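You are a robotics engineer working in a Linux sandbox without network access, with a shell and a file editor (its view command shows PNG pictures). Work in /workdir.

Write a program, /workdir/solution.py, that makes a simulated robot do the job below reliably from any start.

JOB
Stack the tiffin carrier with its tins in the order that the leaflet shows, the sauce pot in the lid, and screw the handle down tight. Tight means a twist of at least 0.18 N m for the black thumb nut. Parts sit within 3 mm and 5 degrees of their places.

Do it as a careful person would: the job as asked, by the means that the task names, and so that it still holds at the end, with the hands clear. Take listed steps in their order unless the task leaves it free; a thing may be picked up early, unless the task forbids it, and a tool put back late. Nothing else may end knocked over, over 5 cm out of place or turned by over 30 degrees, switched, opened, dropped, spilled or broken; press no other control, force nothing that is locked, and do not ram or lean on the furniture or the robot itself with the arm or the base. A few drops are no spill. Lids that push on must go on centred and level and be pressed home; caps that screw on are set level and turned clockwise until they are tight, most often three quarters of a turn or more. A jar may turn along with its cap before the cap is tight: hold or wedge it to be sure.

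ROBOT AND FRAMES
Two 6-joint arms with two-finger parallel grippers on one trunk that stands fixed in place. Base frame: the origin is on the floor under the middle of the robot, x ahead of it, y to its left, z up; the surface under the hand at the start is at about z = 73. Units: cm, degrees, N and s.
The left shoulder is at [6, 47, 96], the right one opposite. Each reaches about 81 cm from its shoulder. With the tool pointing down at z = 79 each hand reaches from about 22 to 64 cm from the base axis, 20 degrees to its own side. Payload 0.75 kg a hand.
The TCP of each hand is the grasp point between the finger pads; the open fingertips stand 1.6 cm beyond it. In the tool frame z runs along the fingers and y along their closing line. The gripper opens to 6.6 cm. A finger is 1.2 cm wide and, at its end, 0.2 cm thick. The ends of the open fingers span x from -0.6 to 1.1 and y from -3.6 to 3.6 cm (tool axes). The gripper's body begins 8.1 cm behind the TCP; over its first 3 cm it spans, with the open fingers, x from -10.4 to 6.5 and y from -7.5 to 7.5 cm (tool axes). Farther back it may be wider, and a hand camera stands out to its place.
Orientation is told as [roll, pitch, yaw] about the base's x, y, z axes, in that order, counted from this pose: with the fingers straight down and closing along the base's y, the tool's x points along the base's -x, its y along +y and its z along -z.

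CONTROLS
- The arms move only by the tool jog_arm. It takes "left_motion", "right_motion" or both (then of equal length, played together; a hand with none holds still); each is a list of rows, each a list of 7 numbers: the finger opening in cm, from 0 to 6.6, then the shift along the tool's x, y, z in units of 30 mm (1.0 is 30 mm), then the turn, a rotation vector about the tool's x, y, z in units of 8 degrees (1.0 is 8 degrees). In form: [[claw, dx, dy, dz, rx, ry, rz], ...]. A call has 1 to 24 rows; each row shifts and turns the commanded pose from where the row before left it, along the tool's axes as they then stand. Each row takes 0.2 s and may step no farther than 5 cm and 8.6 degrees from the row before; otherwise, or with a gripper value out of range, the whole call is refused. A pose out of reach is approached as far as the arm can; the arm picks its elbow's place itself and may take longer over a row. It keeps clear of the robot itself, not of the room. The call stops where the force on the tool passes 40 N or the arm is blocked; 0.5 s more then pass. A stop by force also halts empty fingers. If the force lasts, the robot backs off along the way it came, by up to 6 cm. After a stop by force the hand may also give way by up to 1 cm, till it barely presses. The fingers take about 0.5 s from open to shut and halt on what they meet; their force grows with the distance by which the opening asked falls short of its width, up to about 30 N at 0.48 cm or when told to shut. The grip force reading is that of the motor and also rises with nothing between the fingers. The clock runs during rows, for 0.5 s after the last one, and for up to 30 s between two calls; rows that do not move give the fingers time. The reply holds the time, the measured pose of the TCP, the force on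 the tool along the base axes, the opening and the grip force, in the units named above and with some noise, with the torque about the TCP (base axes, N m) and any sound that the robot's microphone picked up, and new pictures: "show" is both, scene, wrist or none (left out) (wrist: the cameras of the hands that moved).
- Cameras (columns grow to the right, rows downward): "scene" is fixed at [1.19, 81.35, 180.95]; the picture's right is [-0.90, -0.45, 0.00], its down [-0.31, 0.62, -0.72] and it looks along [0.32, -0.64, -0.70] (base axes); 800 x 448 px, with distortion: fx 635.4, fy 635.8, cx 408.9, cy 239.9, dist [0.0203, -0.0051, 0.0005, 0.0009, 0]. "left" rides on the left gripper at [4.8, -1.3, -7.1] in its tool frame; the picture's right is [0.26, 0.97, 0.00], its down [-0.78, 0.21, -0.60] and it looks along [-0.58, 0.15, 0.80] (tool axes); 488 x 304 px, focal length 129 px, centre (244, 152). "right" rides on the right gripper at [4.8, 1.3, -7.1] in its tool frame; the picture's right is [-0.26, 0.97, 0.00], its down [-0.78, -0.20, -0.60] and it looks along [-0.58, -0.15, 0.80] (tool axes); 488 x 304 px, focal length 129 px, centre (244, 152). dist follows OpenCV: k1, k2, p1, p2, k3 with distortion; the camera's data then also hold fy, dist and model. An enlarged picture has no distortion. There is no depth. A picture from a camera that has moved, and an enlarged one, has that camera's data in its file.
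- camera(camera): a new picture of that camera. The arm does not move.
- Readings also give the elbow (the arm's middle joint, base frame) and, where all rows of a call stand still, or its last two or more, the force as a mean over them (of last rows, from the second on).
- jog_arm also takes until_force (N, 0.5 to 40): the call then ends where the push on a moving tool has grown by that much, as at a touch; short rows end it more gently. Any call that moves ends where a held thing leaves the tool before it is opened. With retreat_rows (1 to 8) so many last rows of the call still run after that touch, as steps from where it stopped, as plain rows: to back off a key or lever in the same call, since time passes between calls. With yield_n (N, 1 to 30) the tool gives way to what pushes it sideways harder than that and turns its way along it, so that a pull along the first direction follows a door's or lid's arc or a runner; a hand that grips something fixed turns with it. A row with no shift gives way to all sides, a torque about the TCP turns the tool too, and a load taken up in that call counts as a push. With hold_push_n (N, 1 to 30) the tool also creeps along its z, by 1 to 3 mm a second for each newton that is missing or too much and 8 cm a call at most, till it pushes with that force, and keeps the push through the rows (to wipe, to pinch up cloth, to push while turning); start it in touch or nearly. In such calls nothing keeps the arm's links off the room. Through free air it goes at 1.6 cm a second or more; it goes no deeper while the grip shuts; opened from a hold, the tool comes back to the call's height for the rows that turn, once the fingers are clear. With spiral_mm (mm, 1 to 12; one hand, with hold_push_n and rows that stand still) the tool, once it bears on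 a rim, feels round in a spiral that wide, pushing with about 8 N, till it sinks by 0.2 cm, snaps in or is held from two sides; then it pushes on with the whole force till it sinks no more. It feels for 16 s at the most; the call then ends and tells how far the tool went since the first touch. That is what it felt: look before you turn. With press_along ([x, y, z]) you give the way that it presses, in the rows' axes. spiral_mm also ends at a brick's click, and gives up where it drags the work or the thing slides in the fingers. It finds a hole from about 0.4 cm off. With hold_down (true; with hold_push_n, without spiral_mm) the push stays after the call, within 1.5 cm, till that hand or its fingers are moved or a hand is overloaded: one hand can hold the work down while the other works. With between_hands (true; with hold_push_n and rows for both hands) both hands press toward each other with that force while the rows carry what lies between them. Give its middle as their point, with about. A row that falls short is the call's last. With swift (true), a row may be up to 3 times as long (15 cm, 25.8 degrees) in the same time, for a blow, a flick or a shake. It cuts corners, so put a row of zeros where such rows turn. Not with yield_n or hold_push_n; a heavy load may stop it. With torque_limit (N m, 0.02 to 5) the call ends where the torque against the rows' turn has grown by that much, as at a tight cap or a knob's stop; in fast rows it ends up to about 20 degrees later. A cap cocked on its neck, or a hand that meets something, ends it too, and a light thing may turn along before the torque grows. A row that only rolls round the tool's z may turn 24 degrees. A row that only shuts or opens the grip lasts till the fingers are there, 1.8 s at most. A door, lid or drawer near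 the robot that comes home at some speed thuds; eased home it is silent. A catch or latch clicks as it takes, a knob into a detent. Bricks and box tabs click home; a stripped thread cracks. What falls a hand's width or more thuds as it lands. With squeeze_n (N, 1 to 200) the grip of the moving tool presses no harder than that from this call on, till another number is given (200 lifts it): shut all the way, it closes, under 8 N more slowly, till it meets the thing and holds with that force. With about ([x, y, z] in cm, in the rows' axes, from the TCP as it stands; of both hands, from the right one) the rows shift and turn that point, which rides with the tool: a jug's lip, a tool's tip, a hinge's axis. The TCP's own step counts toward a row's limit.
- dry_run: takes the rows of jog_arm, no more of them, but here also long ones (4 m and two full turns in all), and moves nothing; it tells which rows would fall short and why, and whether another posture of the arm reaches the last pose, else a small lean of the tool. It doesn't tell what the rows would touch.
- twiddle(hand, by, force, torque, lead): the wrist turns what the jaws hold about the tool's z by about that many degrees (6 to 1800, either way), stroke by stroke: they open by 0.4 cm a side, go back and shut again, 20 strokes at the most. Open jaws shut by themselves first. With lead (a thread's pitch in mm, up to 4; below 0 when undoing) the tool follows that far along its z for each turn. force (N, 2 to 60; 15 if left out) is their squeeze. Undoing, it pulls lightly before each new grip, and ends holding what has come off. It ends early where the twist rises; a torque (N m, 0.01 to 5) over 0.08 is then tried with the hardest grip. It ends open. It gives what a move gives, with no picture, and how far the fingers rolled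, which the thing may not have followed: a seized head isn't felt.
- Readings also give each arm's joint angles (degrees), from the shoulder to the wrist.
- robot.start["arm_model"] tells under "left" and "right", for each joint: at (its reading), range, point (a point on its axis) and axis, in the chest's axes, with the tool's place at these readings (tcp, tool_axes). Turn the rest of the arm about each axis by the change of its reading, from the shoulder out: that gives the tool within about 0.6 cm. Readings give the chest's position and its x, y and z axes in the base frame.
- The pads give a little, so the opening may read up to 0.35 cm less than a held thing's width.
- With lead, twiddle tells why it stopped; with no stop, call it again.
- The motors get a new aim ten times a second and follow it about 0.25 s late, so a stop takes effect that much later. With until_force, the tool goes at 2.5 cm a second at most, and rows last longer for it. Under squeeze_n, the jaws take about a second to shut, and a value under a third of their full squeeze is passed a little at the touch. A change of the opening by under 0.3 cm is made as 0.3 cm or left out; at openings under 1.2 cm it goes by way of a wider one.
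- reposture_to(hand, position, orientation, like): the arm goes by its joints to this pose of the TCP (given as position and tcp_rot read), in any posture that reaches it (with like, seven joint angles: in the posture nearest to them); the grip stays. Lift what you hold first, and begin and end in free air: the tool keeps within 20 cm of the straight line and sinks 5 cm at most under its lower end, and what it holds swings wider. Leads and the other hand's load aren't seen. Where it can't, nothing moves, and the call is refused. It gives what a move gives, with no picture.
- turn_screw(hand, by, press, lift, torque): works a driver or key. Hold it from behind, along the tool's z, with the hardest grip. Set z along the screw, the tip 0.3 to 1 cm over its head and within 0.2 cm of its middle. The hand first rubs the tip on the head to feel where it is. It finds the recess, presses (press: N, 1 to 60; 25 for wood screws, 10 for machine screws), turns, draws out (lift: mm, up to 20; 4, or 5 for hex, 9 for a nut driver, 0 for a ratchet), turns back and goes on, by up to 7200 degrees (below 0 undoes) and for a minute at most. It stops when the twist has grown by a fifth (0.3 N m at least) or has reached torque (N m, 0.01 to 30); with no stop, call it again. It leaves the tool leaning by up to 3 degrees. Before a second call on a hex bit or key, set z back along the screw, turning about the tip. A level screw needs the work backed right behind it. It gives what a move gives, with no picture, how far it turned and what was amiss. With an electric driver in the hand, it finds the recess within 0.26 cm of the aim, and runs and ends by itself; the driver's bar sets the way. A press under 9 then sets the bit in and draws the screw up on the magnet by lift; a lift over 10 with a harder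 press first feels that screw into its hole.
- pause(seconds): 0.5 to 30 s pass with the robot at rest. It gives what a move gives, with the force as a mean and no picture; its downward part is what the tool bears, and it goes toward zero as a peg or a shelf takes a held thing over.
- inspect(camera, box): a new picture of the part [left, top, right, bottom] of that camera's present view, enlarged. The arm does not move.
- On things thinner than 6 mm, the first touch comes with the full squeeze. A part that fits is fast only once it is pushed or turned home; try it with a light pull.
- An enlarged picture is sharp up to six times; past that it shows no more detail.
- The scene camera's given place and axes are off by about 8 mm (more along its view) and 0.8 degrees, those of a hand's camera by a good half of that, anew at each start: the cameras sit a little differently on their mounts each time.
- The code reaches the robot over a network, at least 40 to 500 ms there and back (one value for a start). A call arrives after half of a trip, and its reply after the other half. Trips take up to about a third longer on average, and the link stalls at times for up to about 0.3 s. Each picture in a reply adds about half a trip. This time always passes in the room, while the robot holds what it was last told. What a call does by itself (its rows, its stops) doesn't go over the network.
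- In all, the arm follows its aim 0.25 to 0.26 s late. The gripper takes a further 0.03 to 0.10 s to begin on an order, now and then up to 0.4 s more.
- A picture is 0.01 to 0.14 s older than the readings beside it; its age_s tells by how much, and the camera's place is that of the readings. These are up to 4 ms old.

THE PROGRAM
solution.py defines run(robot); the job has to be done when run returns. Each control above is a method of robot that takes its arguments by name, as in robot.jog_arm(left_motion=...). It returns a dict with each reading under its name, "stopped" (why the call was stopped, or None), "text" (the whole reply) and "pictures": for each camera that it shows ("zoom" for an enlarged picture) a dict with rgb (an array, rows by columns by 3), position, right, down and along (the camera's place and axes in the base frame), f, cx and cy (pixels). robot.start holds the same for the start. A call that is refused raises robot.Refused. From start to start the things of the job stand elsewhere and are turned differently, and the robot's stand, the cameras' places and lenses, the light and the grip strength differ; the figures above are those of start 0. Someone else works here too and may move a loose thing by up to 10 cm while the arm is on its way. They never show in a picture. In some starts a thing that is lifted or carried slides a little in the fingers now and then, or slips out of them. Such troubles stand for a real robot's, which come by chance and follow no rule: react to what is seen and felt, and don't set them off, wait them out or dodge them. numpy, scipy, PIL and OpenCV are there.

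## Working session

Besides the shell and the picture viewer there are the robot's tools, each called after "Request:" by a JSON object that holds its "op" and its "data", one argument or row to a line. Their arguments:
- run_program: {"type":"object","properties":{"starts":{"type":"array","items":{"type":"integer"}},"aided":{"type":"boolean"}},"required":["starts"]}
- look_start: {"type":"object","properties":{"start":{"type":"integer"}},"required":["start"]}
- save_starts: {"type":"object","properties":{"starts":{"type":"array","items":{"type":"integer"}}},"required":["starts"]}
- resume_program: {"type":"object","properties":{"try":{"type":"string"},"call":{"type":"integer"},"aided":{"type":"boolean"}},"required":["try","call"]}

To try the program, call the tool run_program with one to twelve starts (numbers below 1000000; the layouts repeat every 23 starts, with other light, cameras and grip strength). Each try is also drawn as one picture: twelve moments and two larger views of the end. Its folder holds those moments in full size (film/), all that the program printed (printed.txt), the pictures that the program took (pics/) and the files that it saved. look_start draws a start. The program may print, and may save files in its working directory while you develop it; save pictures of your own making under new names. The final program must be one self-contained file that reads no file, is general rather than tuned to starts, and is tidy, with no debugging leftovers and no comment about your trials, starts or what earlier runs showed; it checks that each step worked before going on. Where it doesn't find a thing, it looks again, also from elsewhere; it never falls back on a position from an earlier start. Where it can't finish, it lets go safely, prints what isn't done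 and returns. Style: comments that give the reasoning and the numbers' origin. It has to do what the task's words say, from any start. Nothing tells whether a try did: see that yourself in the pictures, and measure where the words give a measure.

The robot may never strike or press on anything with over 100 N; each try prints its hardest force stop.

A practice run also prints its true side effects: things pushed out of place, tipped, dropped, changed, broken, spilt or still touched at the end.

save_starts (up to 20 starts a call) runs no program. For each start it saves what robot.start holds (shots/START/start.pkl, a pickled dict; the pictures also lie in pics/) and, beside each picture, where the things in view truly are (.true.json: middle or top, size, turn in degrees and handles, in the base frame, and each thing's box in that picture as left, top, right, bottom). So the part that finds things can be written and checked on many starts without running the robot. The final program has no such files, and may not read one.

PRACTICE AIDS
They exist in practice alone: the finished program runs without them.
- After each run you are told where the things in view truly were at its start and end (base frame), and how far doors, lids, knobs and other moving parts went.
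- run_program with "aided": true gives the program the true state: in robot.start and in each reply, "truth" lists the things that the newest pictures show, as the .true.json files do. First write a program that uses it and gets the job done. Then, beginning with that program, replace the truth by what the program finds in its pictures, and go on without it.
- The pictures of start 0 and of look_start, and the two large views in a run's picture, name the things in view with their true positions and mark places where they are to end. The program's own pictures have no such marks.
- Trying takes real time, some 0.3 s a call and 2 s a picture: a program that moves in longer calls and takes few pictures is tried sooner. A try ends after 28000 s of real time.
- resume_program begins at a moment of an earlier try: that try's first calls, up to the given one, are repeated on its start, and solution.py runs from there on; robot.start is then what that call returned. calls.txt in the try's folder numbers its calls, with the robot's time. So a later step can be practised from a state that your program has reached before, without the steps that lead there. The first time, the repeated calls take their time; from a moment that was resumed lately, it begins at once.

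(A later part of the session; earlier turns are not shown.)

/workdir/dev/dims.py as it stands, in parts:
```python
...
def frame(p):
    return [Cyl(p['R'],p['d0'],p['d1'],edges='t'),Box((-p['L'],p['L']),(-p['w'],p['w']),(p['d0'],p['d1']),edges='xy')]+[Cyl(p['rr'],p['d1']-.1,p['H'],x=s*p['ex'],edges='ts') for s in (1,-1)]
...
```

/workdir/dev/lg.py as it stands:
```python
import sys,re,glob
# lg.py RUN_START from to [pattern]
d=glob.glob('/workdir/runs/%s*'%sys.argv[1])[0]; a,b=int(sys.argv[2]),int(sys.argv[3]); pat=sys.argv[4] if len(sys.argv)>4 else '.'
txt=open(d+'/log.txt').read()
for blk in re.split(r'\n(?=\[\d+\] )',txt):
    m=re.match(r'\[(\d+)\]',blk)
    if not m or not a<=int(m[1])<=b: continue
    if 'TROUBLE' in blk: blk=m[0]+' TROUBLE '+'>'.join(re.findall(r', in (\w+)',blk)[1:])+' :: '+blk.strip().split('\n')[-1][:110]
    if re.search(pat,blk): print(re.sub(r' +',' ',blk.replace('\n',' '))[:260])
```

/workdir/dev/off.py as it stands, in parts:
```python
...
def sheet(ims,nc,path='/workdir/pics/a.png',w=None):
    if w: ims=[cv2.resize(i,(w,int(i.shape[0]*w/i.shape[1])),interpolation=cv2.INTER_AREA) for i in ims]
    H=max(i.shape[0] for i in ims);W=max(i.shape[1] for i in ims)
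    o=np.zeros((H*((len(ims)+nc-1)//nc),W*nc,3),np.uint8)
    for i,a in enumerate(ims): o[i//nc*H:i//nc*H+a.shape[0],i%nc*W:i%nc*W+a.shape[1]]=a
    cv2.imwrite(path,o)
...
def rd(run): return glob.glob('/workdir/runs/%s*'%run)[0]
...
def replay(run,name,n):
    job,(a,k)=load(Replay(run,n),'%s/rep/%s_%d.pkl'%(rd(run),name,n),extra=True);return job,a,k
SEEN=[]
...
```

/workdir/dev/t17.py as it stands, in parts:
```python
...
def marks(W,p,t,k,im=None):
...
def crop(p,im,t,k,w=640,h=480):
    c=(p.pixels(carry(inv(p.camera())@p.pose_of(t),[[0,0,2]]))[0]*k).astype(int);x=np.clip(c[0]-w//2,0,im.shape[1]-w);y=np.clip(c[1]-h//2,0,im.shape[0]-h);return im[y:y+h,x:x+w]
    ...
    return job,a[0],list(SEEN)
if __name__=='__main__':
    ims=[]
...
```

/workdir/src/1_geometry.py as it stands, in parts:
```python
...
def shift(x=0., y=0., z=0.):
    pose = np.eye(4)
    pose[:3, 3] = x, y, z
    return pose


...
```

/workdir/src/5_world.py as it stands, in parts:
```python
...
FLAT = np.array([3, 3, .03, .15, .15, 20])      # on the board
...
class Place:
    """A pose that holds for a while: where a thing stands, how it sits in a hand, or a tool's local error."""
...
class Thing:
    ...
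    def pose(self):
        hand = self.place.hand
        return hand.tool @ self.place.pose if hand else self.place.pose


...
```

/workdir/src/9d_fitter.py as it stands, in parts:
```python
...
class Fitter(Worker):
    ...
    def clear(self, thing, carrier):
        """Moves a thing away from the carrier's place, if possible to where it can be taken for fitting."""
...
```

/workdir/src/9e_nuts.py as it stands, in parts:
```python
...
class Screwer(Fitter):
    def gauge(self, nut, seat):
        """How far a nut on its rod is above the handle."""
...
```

View /workdir/pics/a.png

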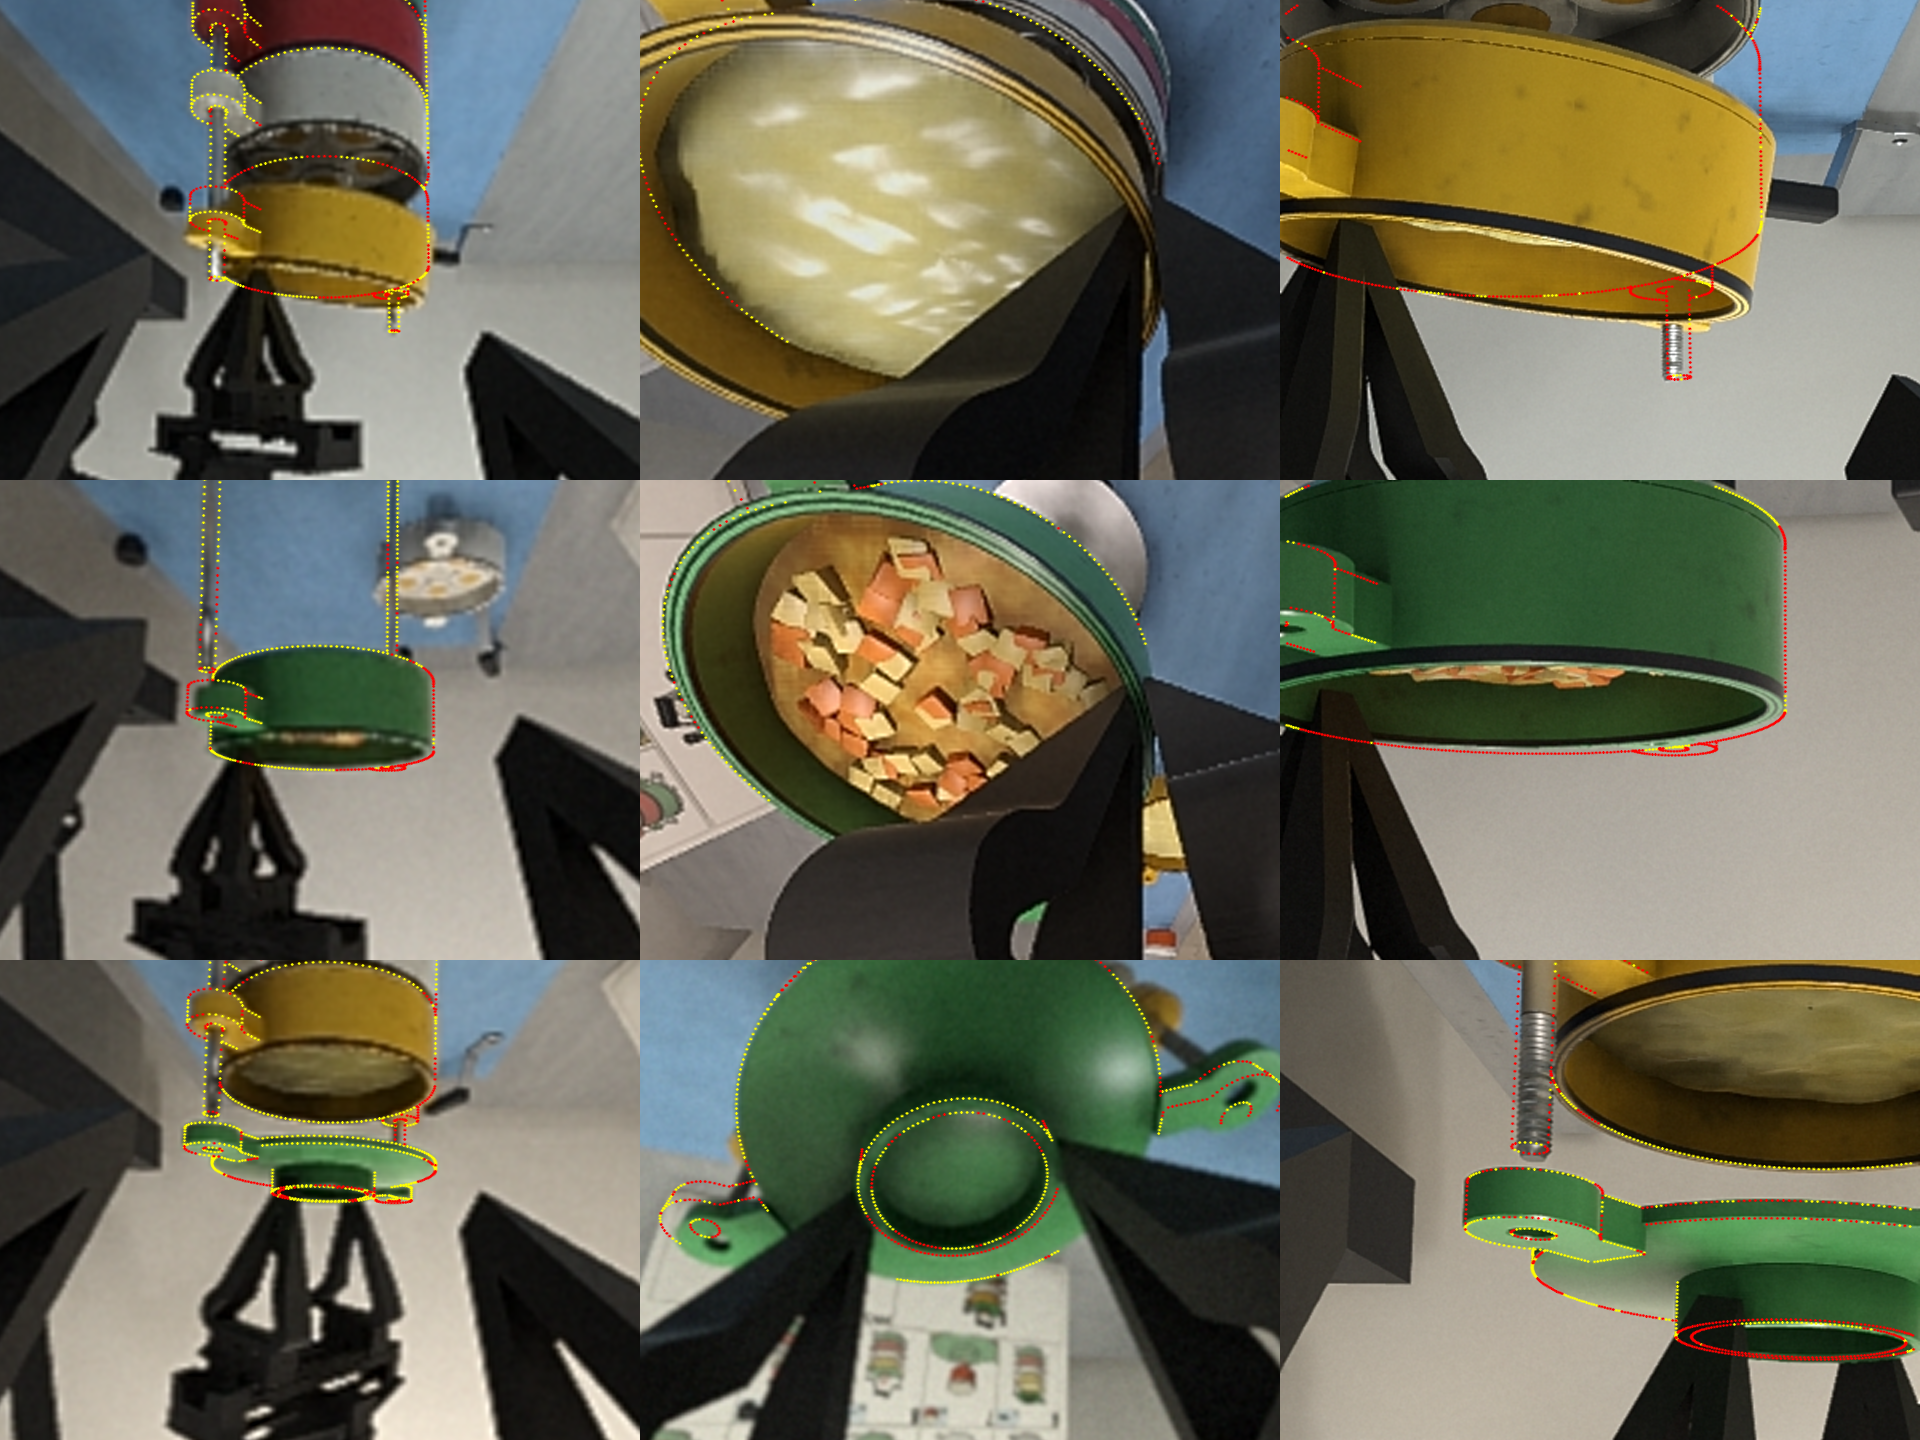

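```bash
cd /workdir && python dev/lg.py 036_start59 590 750 | cut -c1-170; for s in 48 49 52 53 57; do echo == $s;  python dev/lg.py 036_start$s 660 1130 "gauge|SAVED" | awk '{print ($2=="gauge")? $NF : $4$5}' | tr -d ']' | head -32 | tr '\n' ' '; echo; done; python dev/lg.py 036_start49 1350 1500 "twists|tighten|confirm";python dev/lg.py 036_start52 1200 1500 "twists|tighten|confirm"
```

```text
[594] trimmed 0.05 [-0.28 0.43 4.06]
[595] plunged [-1.04 1.28 -2.32]
[601] track nut 1 0.93 0.88 1 [-0.03 -0.01 0.06 -0.82 -0.69 0.05]
[601] whole [0.78 0.93] [ 47.23 -16.46 73.83] h115.7 t0.5 [ 0.48 0.5 -9.22]
[602] zooms [0.37 0.35 0.89 0.84] [ 47.23 -16.55 73.85] h115.4 t0.7 [ 0.05 0.3 -9.88] 0.97
[610] gauge 0.86 [0.42 0.36 0.85] [ 47.41 -16.3 73.8 ] h115.6 t0.1 [-1.82 2.28 5.95]
[618] take nut [ 0.05 -0.04 -0.05 0.05 -0.01 -0.27] [ 0.4 1.2 -0.5]
[620] stroke None 149.49 [0.11, -0.42, 0.02] [-1.8 -2.4 -0.3]
[627] gauge 0.87 [0.43 0.35 0.9 ] [ 47.48 -16.3 73.79] h116.4 t0.1 [-1.05 1.81 5.69]
[630] take nut [ 0.01 0.02 -0.01 -0.14 -0.1 -0.2 ] [-3. -2.4 1.3]
[632] stroke None 149.42 [-0.02, -0.36, 0.03] [-3.6 -3.3 0.5]
[639] gauge 0.9 [0.39 0.34 0.92] [ 47.47 -16.29 73.79] h116.7 t0.1 [-0.18 1.2 5.06]
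[645] take nut [ 0. 0.03 -0.23 0. -0.12 -0.05] [ 1.1 0.1 -0.1]
[647] stroke None 149.37 [0.04, -0.27, 0.04] [2.4 2.3 0.3]
[654] gauge 0.86 [0.4 0.34 0.88] [ 47.56 -16.22 73.79] h115.9 t0.1 [-0.97 1.68 3.84]
[659] take nut [-0. -0.03 0.04 0.01 0.04 0.04] [ 0.3 -0.4 -0.4]
[661] stroke None 149.83 [0.1, -0.02, 0.05] [ 0.9 2.2 -0.5]
[668] gauge 0.88 [0.47 0.45 0.87 0.71] [ 47.41 -16.01 73.81] h116.2 t0.1 [-0.79 1.42 1.98]
[672] take nut [-0.05 0.01 0.06 0.11 -0.03 0.03] [ 5.8 4. -1.6]
[674] stroke None 149.8 [0.1, 0.16, 0.01] [ 3.7 2.6 -0.1]
[681] gauge 0.87 [0.48 0.65 0.85 0.76] [ 47.39 -16.03 73.8 ] h116.7 t0.1 [-0.02 0.79 1.73]
[685] take nut [ 0.05 0.01 -0.04 -0.08 -0.14 -0.04] [-3. -2. -1.3]
[687] stroke None 149.65 [-0.07, 0.36, -0.01] [1.6 2.2 0.2]
[694] gauge 0.85 [0.48 0.69 0.85 0.86] [ 47.24 -15.91 73.8 ] h117.6 t0.1 [0.03 0.68 0.93]
[702] take nut [-0.01 -0.01 0.04 0.25 0.15 0.03] [ 1.4 1.1 -0.9]
[704] stroke None 5.85 [0.19, 0.08, 0.0] [-1.4 -1.1 -0.7]
[711] gauge 0.86 [0.36 0.85] [ 47.07 -15.92 73.79] h119.9 t0.1 [-0.18 0.78 1.2 ]
[719] take nut [-0.02 -0.03 0.04 0.14 0.37 -0.39] [ 0.4 1. -0.7]
[721] stroke None 103.21 [-0.16, 0.18, 0.1] [-2.4 1.4 -0.1]
[726] TROUBLE install>run_down>g>gauge>look :: <run_path>.Lost: the frame is not where it was
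[735] not found frame 0.54
[737] not found frame 0.55
[739] not found frame 0.64
[741] found frame 0.76 [ 46.84 -15.59 73.82] h119.5 t0.1 [0.84 0.69 0.79 0.8 ]
[747] TROUBLE install>run_down>g>gauge>look :: <run_path>.Lost: the frame is not where it was
== 48
handle 6.01 4.63 4.09 3.44 2.63 1.48  0.68 nut1 6.13 5.38  3.69 3.79 3.21 2.22 1.54 2.21 2.21 2.37  2.26 2.29 2.24 2.31 2.23 2.34 
== 49
pot handle 6.89 6.83 4.74 3.65 2.79 1.55  0.53 nut1  6.03 5.25 4.13 3.58   1.37 1.25 1.32 1.27 1.26 
== 52
lid pot handle 6.23 5.32 4.67 3.61 2.53 1.86 0.89 0.08 nut1 6.31  5.84  3.33 2.51 
== 53
5.68 5.59 4.55 3.47 2.83 2.13 0.99 1.14 -0.03 nut1 6.17 6.16  4.61 3.27 3.33 2.71  2.26 2.31 2.04 1.95 1.93 1.82 1.88 1.62   1.72 1.72 1.43 
== 57
handle 6.35 5.74 5.09 3.97 2.94 2.22 1.41 1.07 -0.17 nut1  3.41 2.53 2.09 1.96 1.78 0.96 1.14 1.09  1.22 1.29 1.17 1.13 1.18 1.18 
[1354] confirm frame 0.6 moved 0.36 [ 46.4 -16.2 73.79] h113.5 t0.2
[1363] tighten [ 46.33 -16.37 73.8 ] h114.8 t0.1
[1376] twists 0.01 [0. 0.22 0.26 0.24 0.24 0.27 0.27] [-0.8 -0.6 0.5] 2.42
[1380] confirm frame 0.61 moved 0.35 [ 46.41 -16.14 73.79] h113.4 t0.2
[1383] confirm frame 0.63 moved 0.16 [ 46.41 -16.17 73.78] h113.6 t0.2
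[1392] tighten [ 46.44 -16.32 73.8 ] h115.3 t0.1
[1428] twists 0.01 [0. 0.06 0.03 0.1 0.04 0.09 0.04 0.07 0.01 0.06 0.07 0.1 0.04 0.06 0.07 0.09 0.1 0.07 0.07 0.07 0.07 0.12 0.1 0.12 0.12 0.1 0.12 0.09 0.14 0.14 0.1 0.16 0.16 0.4 ] [0.6 0.6 4.5] 2.44
[1432] confirm frame 0.59 moved 0.6 [ 46.35 -15.97 73.79] h112.1 t0.2
[1435] confirm frame 0.62 moved 0.13 [ 46.34 -16.01 73.78] h112.2 t0.2
[1444] tighten [ 46.28 -16.22 73.79] h112.8 t0.1
[1453] twists -0.0 [0. 0.32 0.35] [ 0.4 -1.6 3.3] 2.46
[1457] confirm frame 0.64 moved 0.19 [ 46.3 -16.22 73.8 ] h112.6 t0.1 
[1204] confirm frame 0.65 moved 0.18 [ 42.01 -15.38 73.8 ] h118.1 t0.1
[1213] tighten [ 41.94 -15.29 73.8 ] h118.1 t0.0
[1234] twists -0.01 [0. 0.2 0.18 0.21 0.21 0.21 0.23 0.16 0.24 0.24 0.24 0.24 0.28 0.27] [ 5.6 -0.6 -0.2] 2.41
[1238] confirm frame 0.65 moved 0.21 [ 41.96 -15.36 73.8 ] h117.9 t0.0
[1241] confirm frame 0.66 moved 0.22 [ 41.96 -15.42 73.8 ] h117.9 t0.1
[1250] tighten [ 42.03 -15.32 73.82] h117.9 t0.2
[1297] twists 0.01 [0. 0.05 0.09 0.06 0.04 0.06 0.06 0.09 0.09 0.09 0.03 0.09 0.09 0.08 0.1 0.06 0.07 0.15 0.09 0.09 0.14 0.14 0.12 0.14 0.11 0.1 0.1 0.11 0.14 0.14 0.12 0.11 0.09 0.15 0.11 0.13 0.1 0.14 0.33 0.12 0.27 0.34] [0.2 0.9 3.3] 2.41
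[1301] confirm frame 0.66 moved 0.82 [ 41.96 -15.68 73.79] h116.2 t0.0
[1304] confirm frame 0.64 moved 0.31 [ 41.97 -15.7 73.79] h116.2 t0.1
[1313] tighten [ 41.91 -15.3 73.8 ] h116.2 t0.1
[1319] twists 0.03 [0. 0.41 0.39] [-1.2 -2. 0.2] 2.44
[1323] confirm frame 0.68 moved 0.68 [ 41.82 -15.59 73.79] h114.5 t0.1 
```

```bash
cd /workdir && cat > dev/t18.py <<'EOF'
exec(open('/workdir/dev/t17.py').read().split("if __name__")[0])
ims=[]
for spec in sys.argv[1:]:
    s,n=spec.split(':');run='036_start'+s if '_' not in s else s
    n=max(int(f.split('_')[-1][:-4]) for f in glob.glob(rd(run)+'/rep/gauge_*') if int(f.split('_')[-1][:-4])<int(n))
    SEEN.clear();job,a,kw=replay(run,'gauge',n)
    try: job.gauge(*a,**kw)
    except Exception as e: print('EXC',repr(e))
    t=a[0];row=[]
    for p,k in zip(list(SEEN)[:3],(4,2.5,1.6)):
        im=marks(job.world,p,job.frame,k,marks(job.world,p,t,k))
        row.append(crop(p,im,t if k==1.6 else type('X',(),{'place':Place(job.frame.pose@shift(z=13),FLAT),'pose':job.frame.pose@shift(z=13)}),k))
    ims+=row+[row[0]*0]*(3-len(row))
sheet(ims,3)
EOF
python dev/t18.py 59:610 59:726 46:972
```

```text
[] gauge 0.86 [0.42 0.36 0.85] [ 47.41 -16.3   73.8 ] h115.6 t0.1 [-1.82  2.28  5.95]
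EXC Lost('the frame is not where it was')
[] gauge 0.81 [0.58 0.67 0.73 0.8 ] [ 47.23 -18.44  73.81] h111.4 t0.2 [-0.42  0.86  2.69]
```

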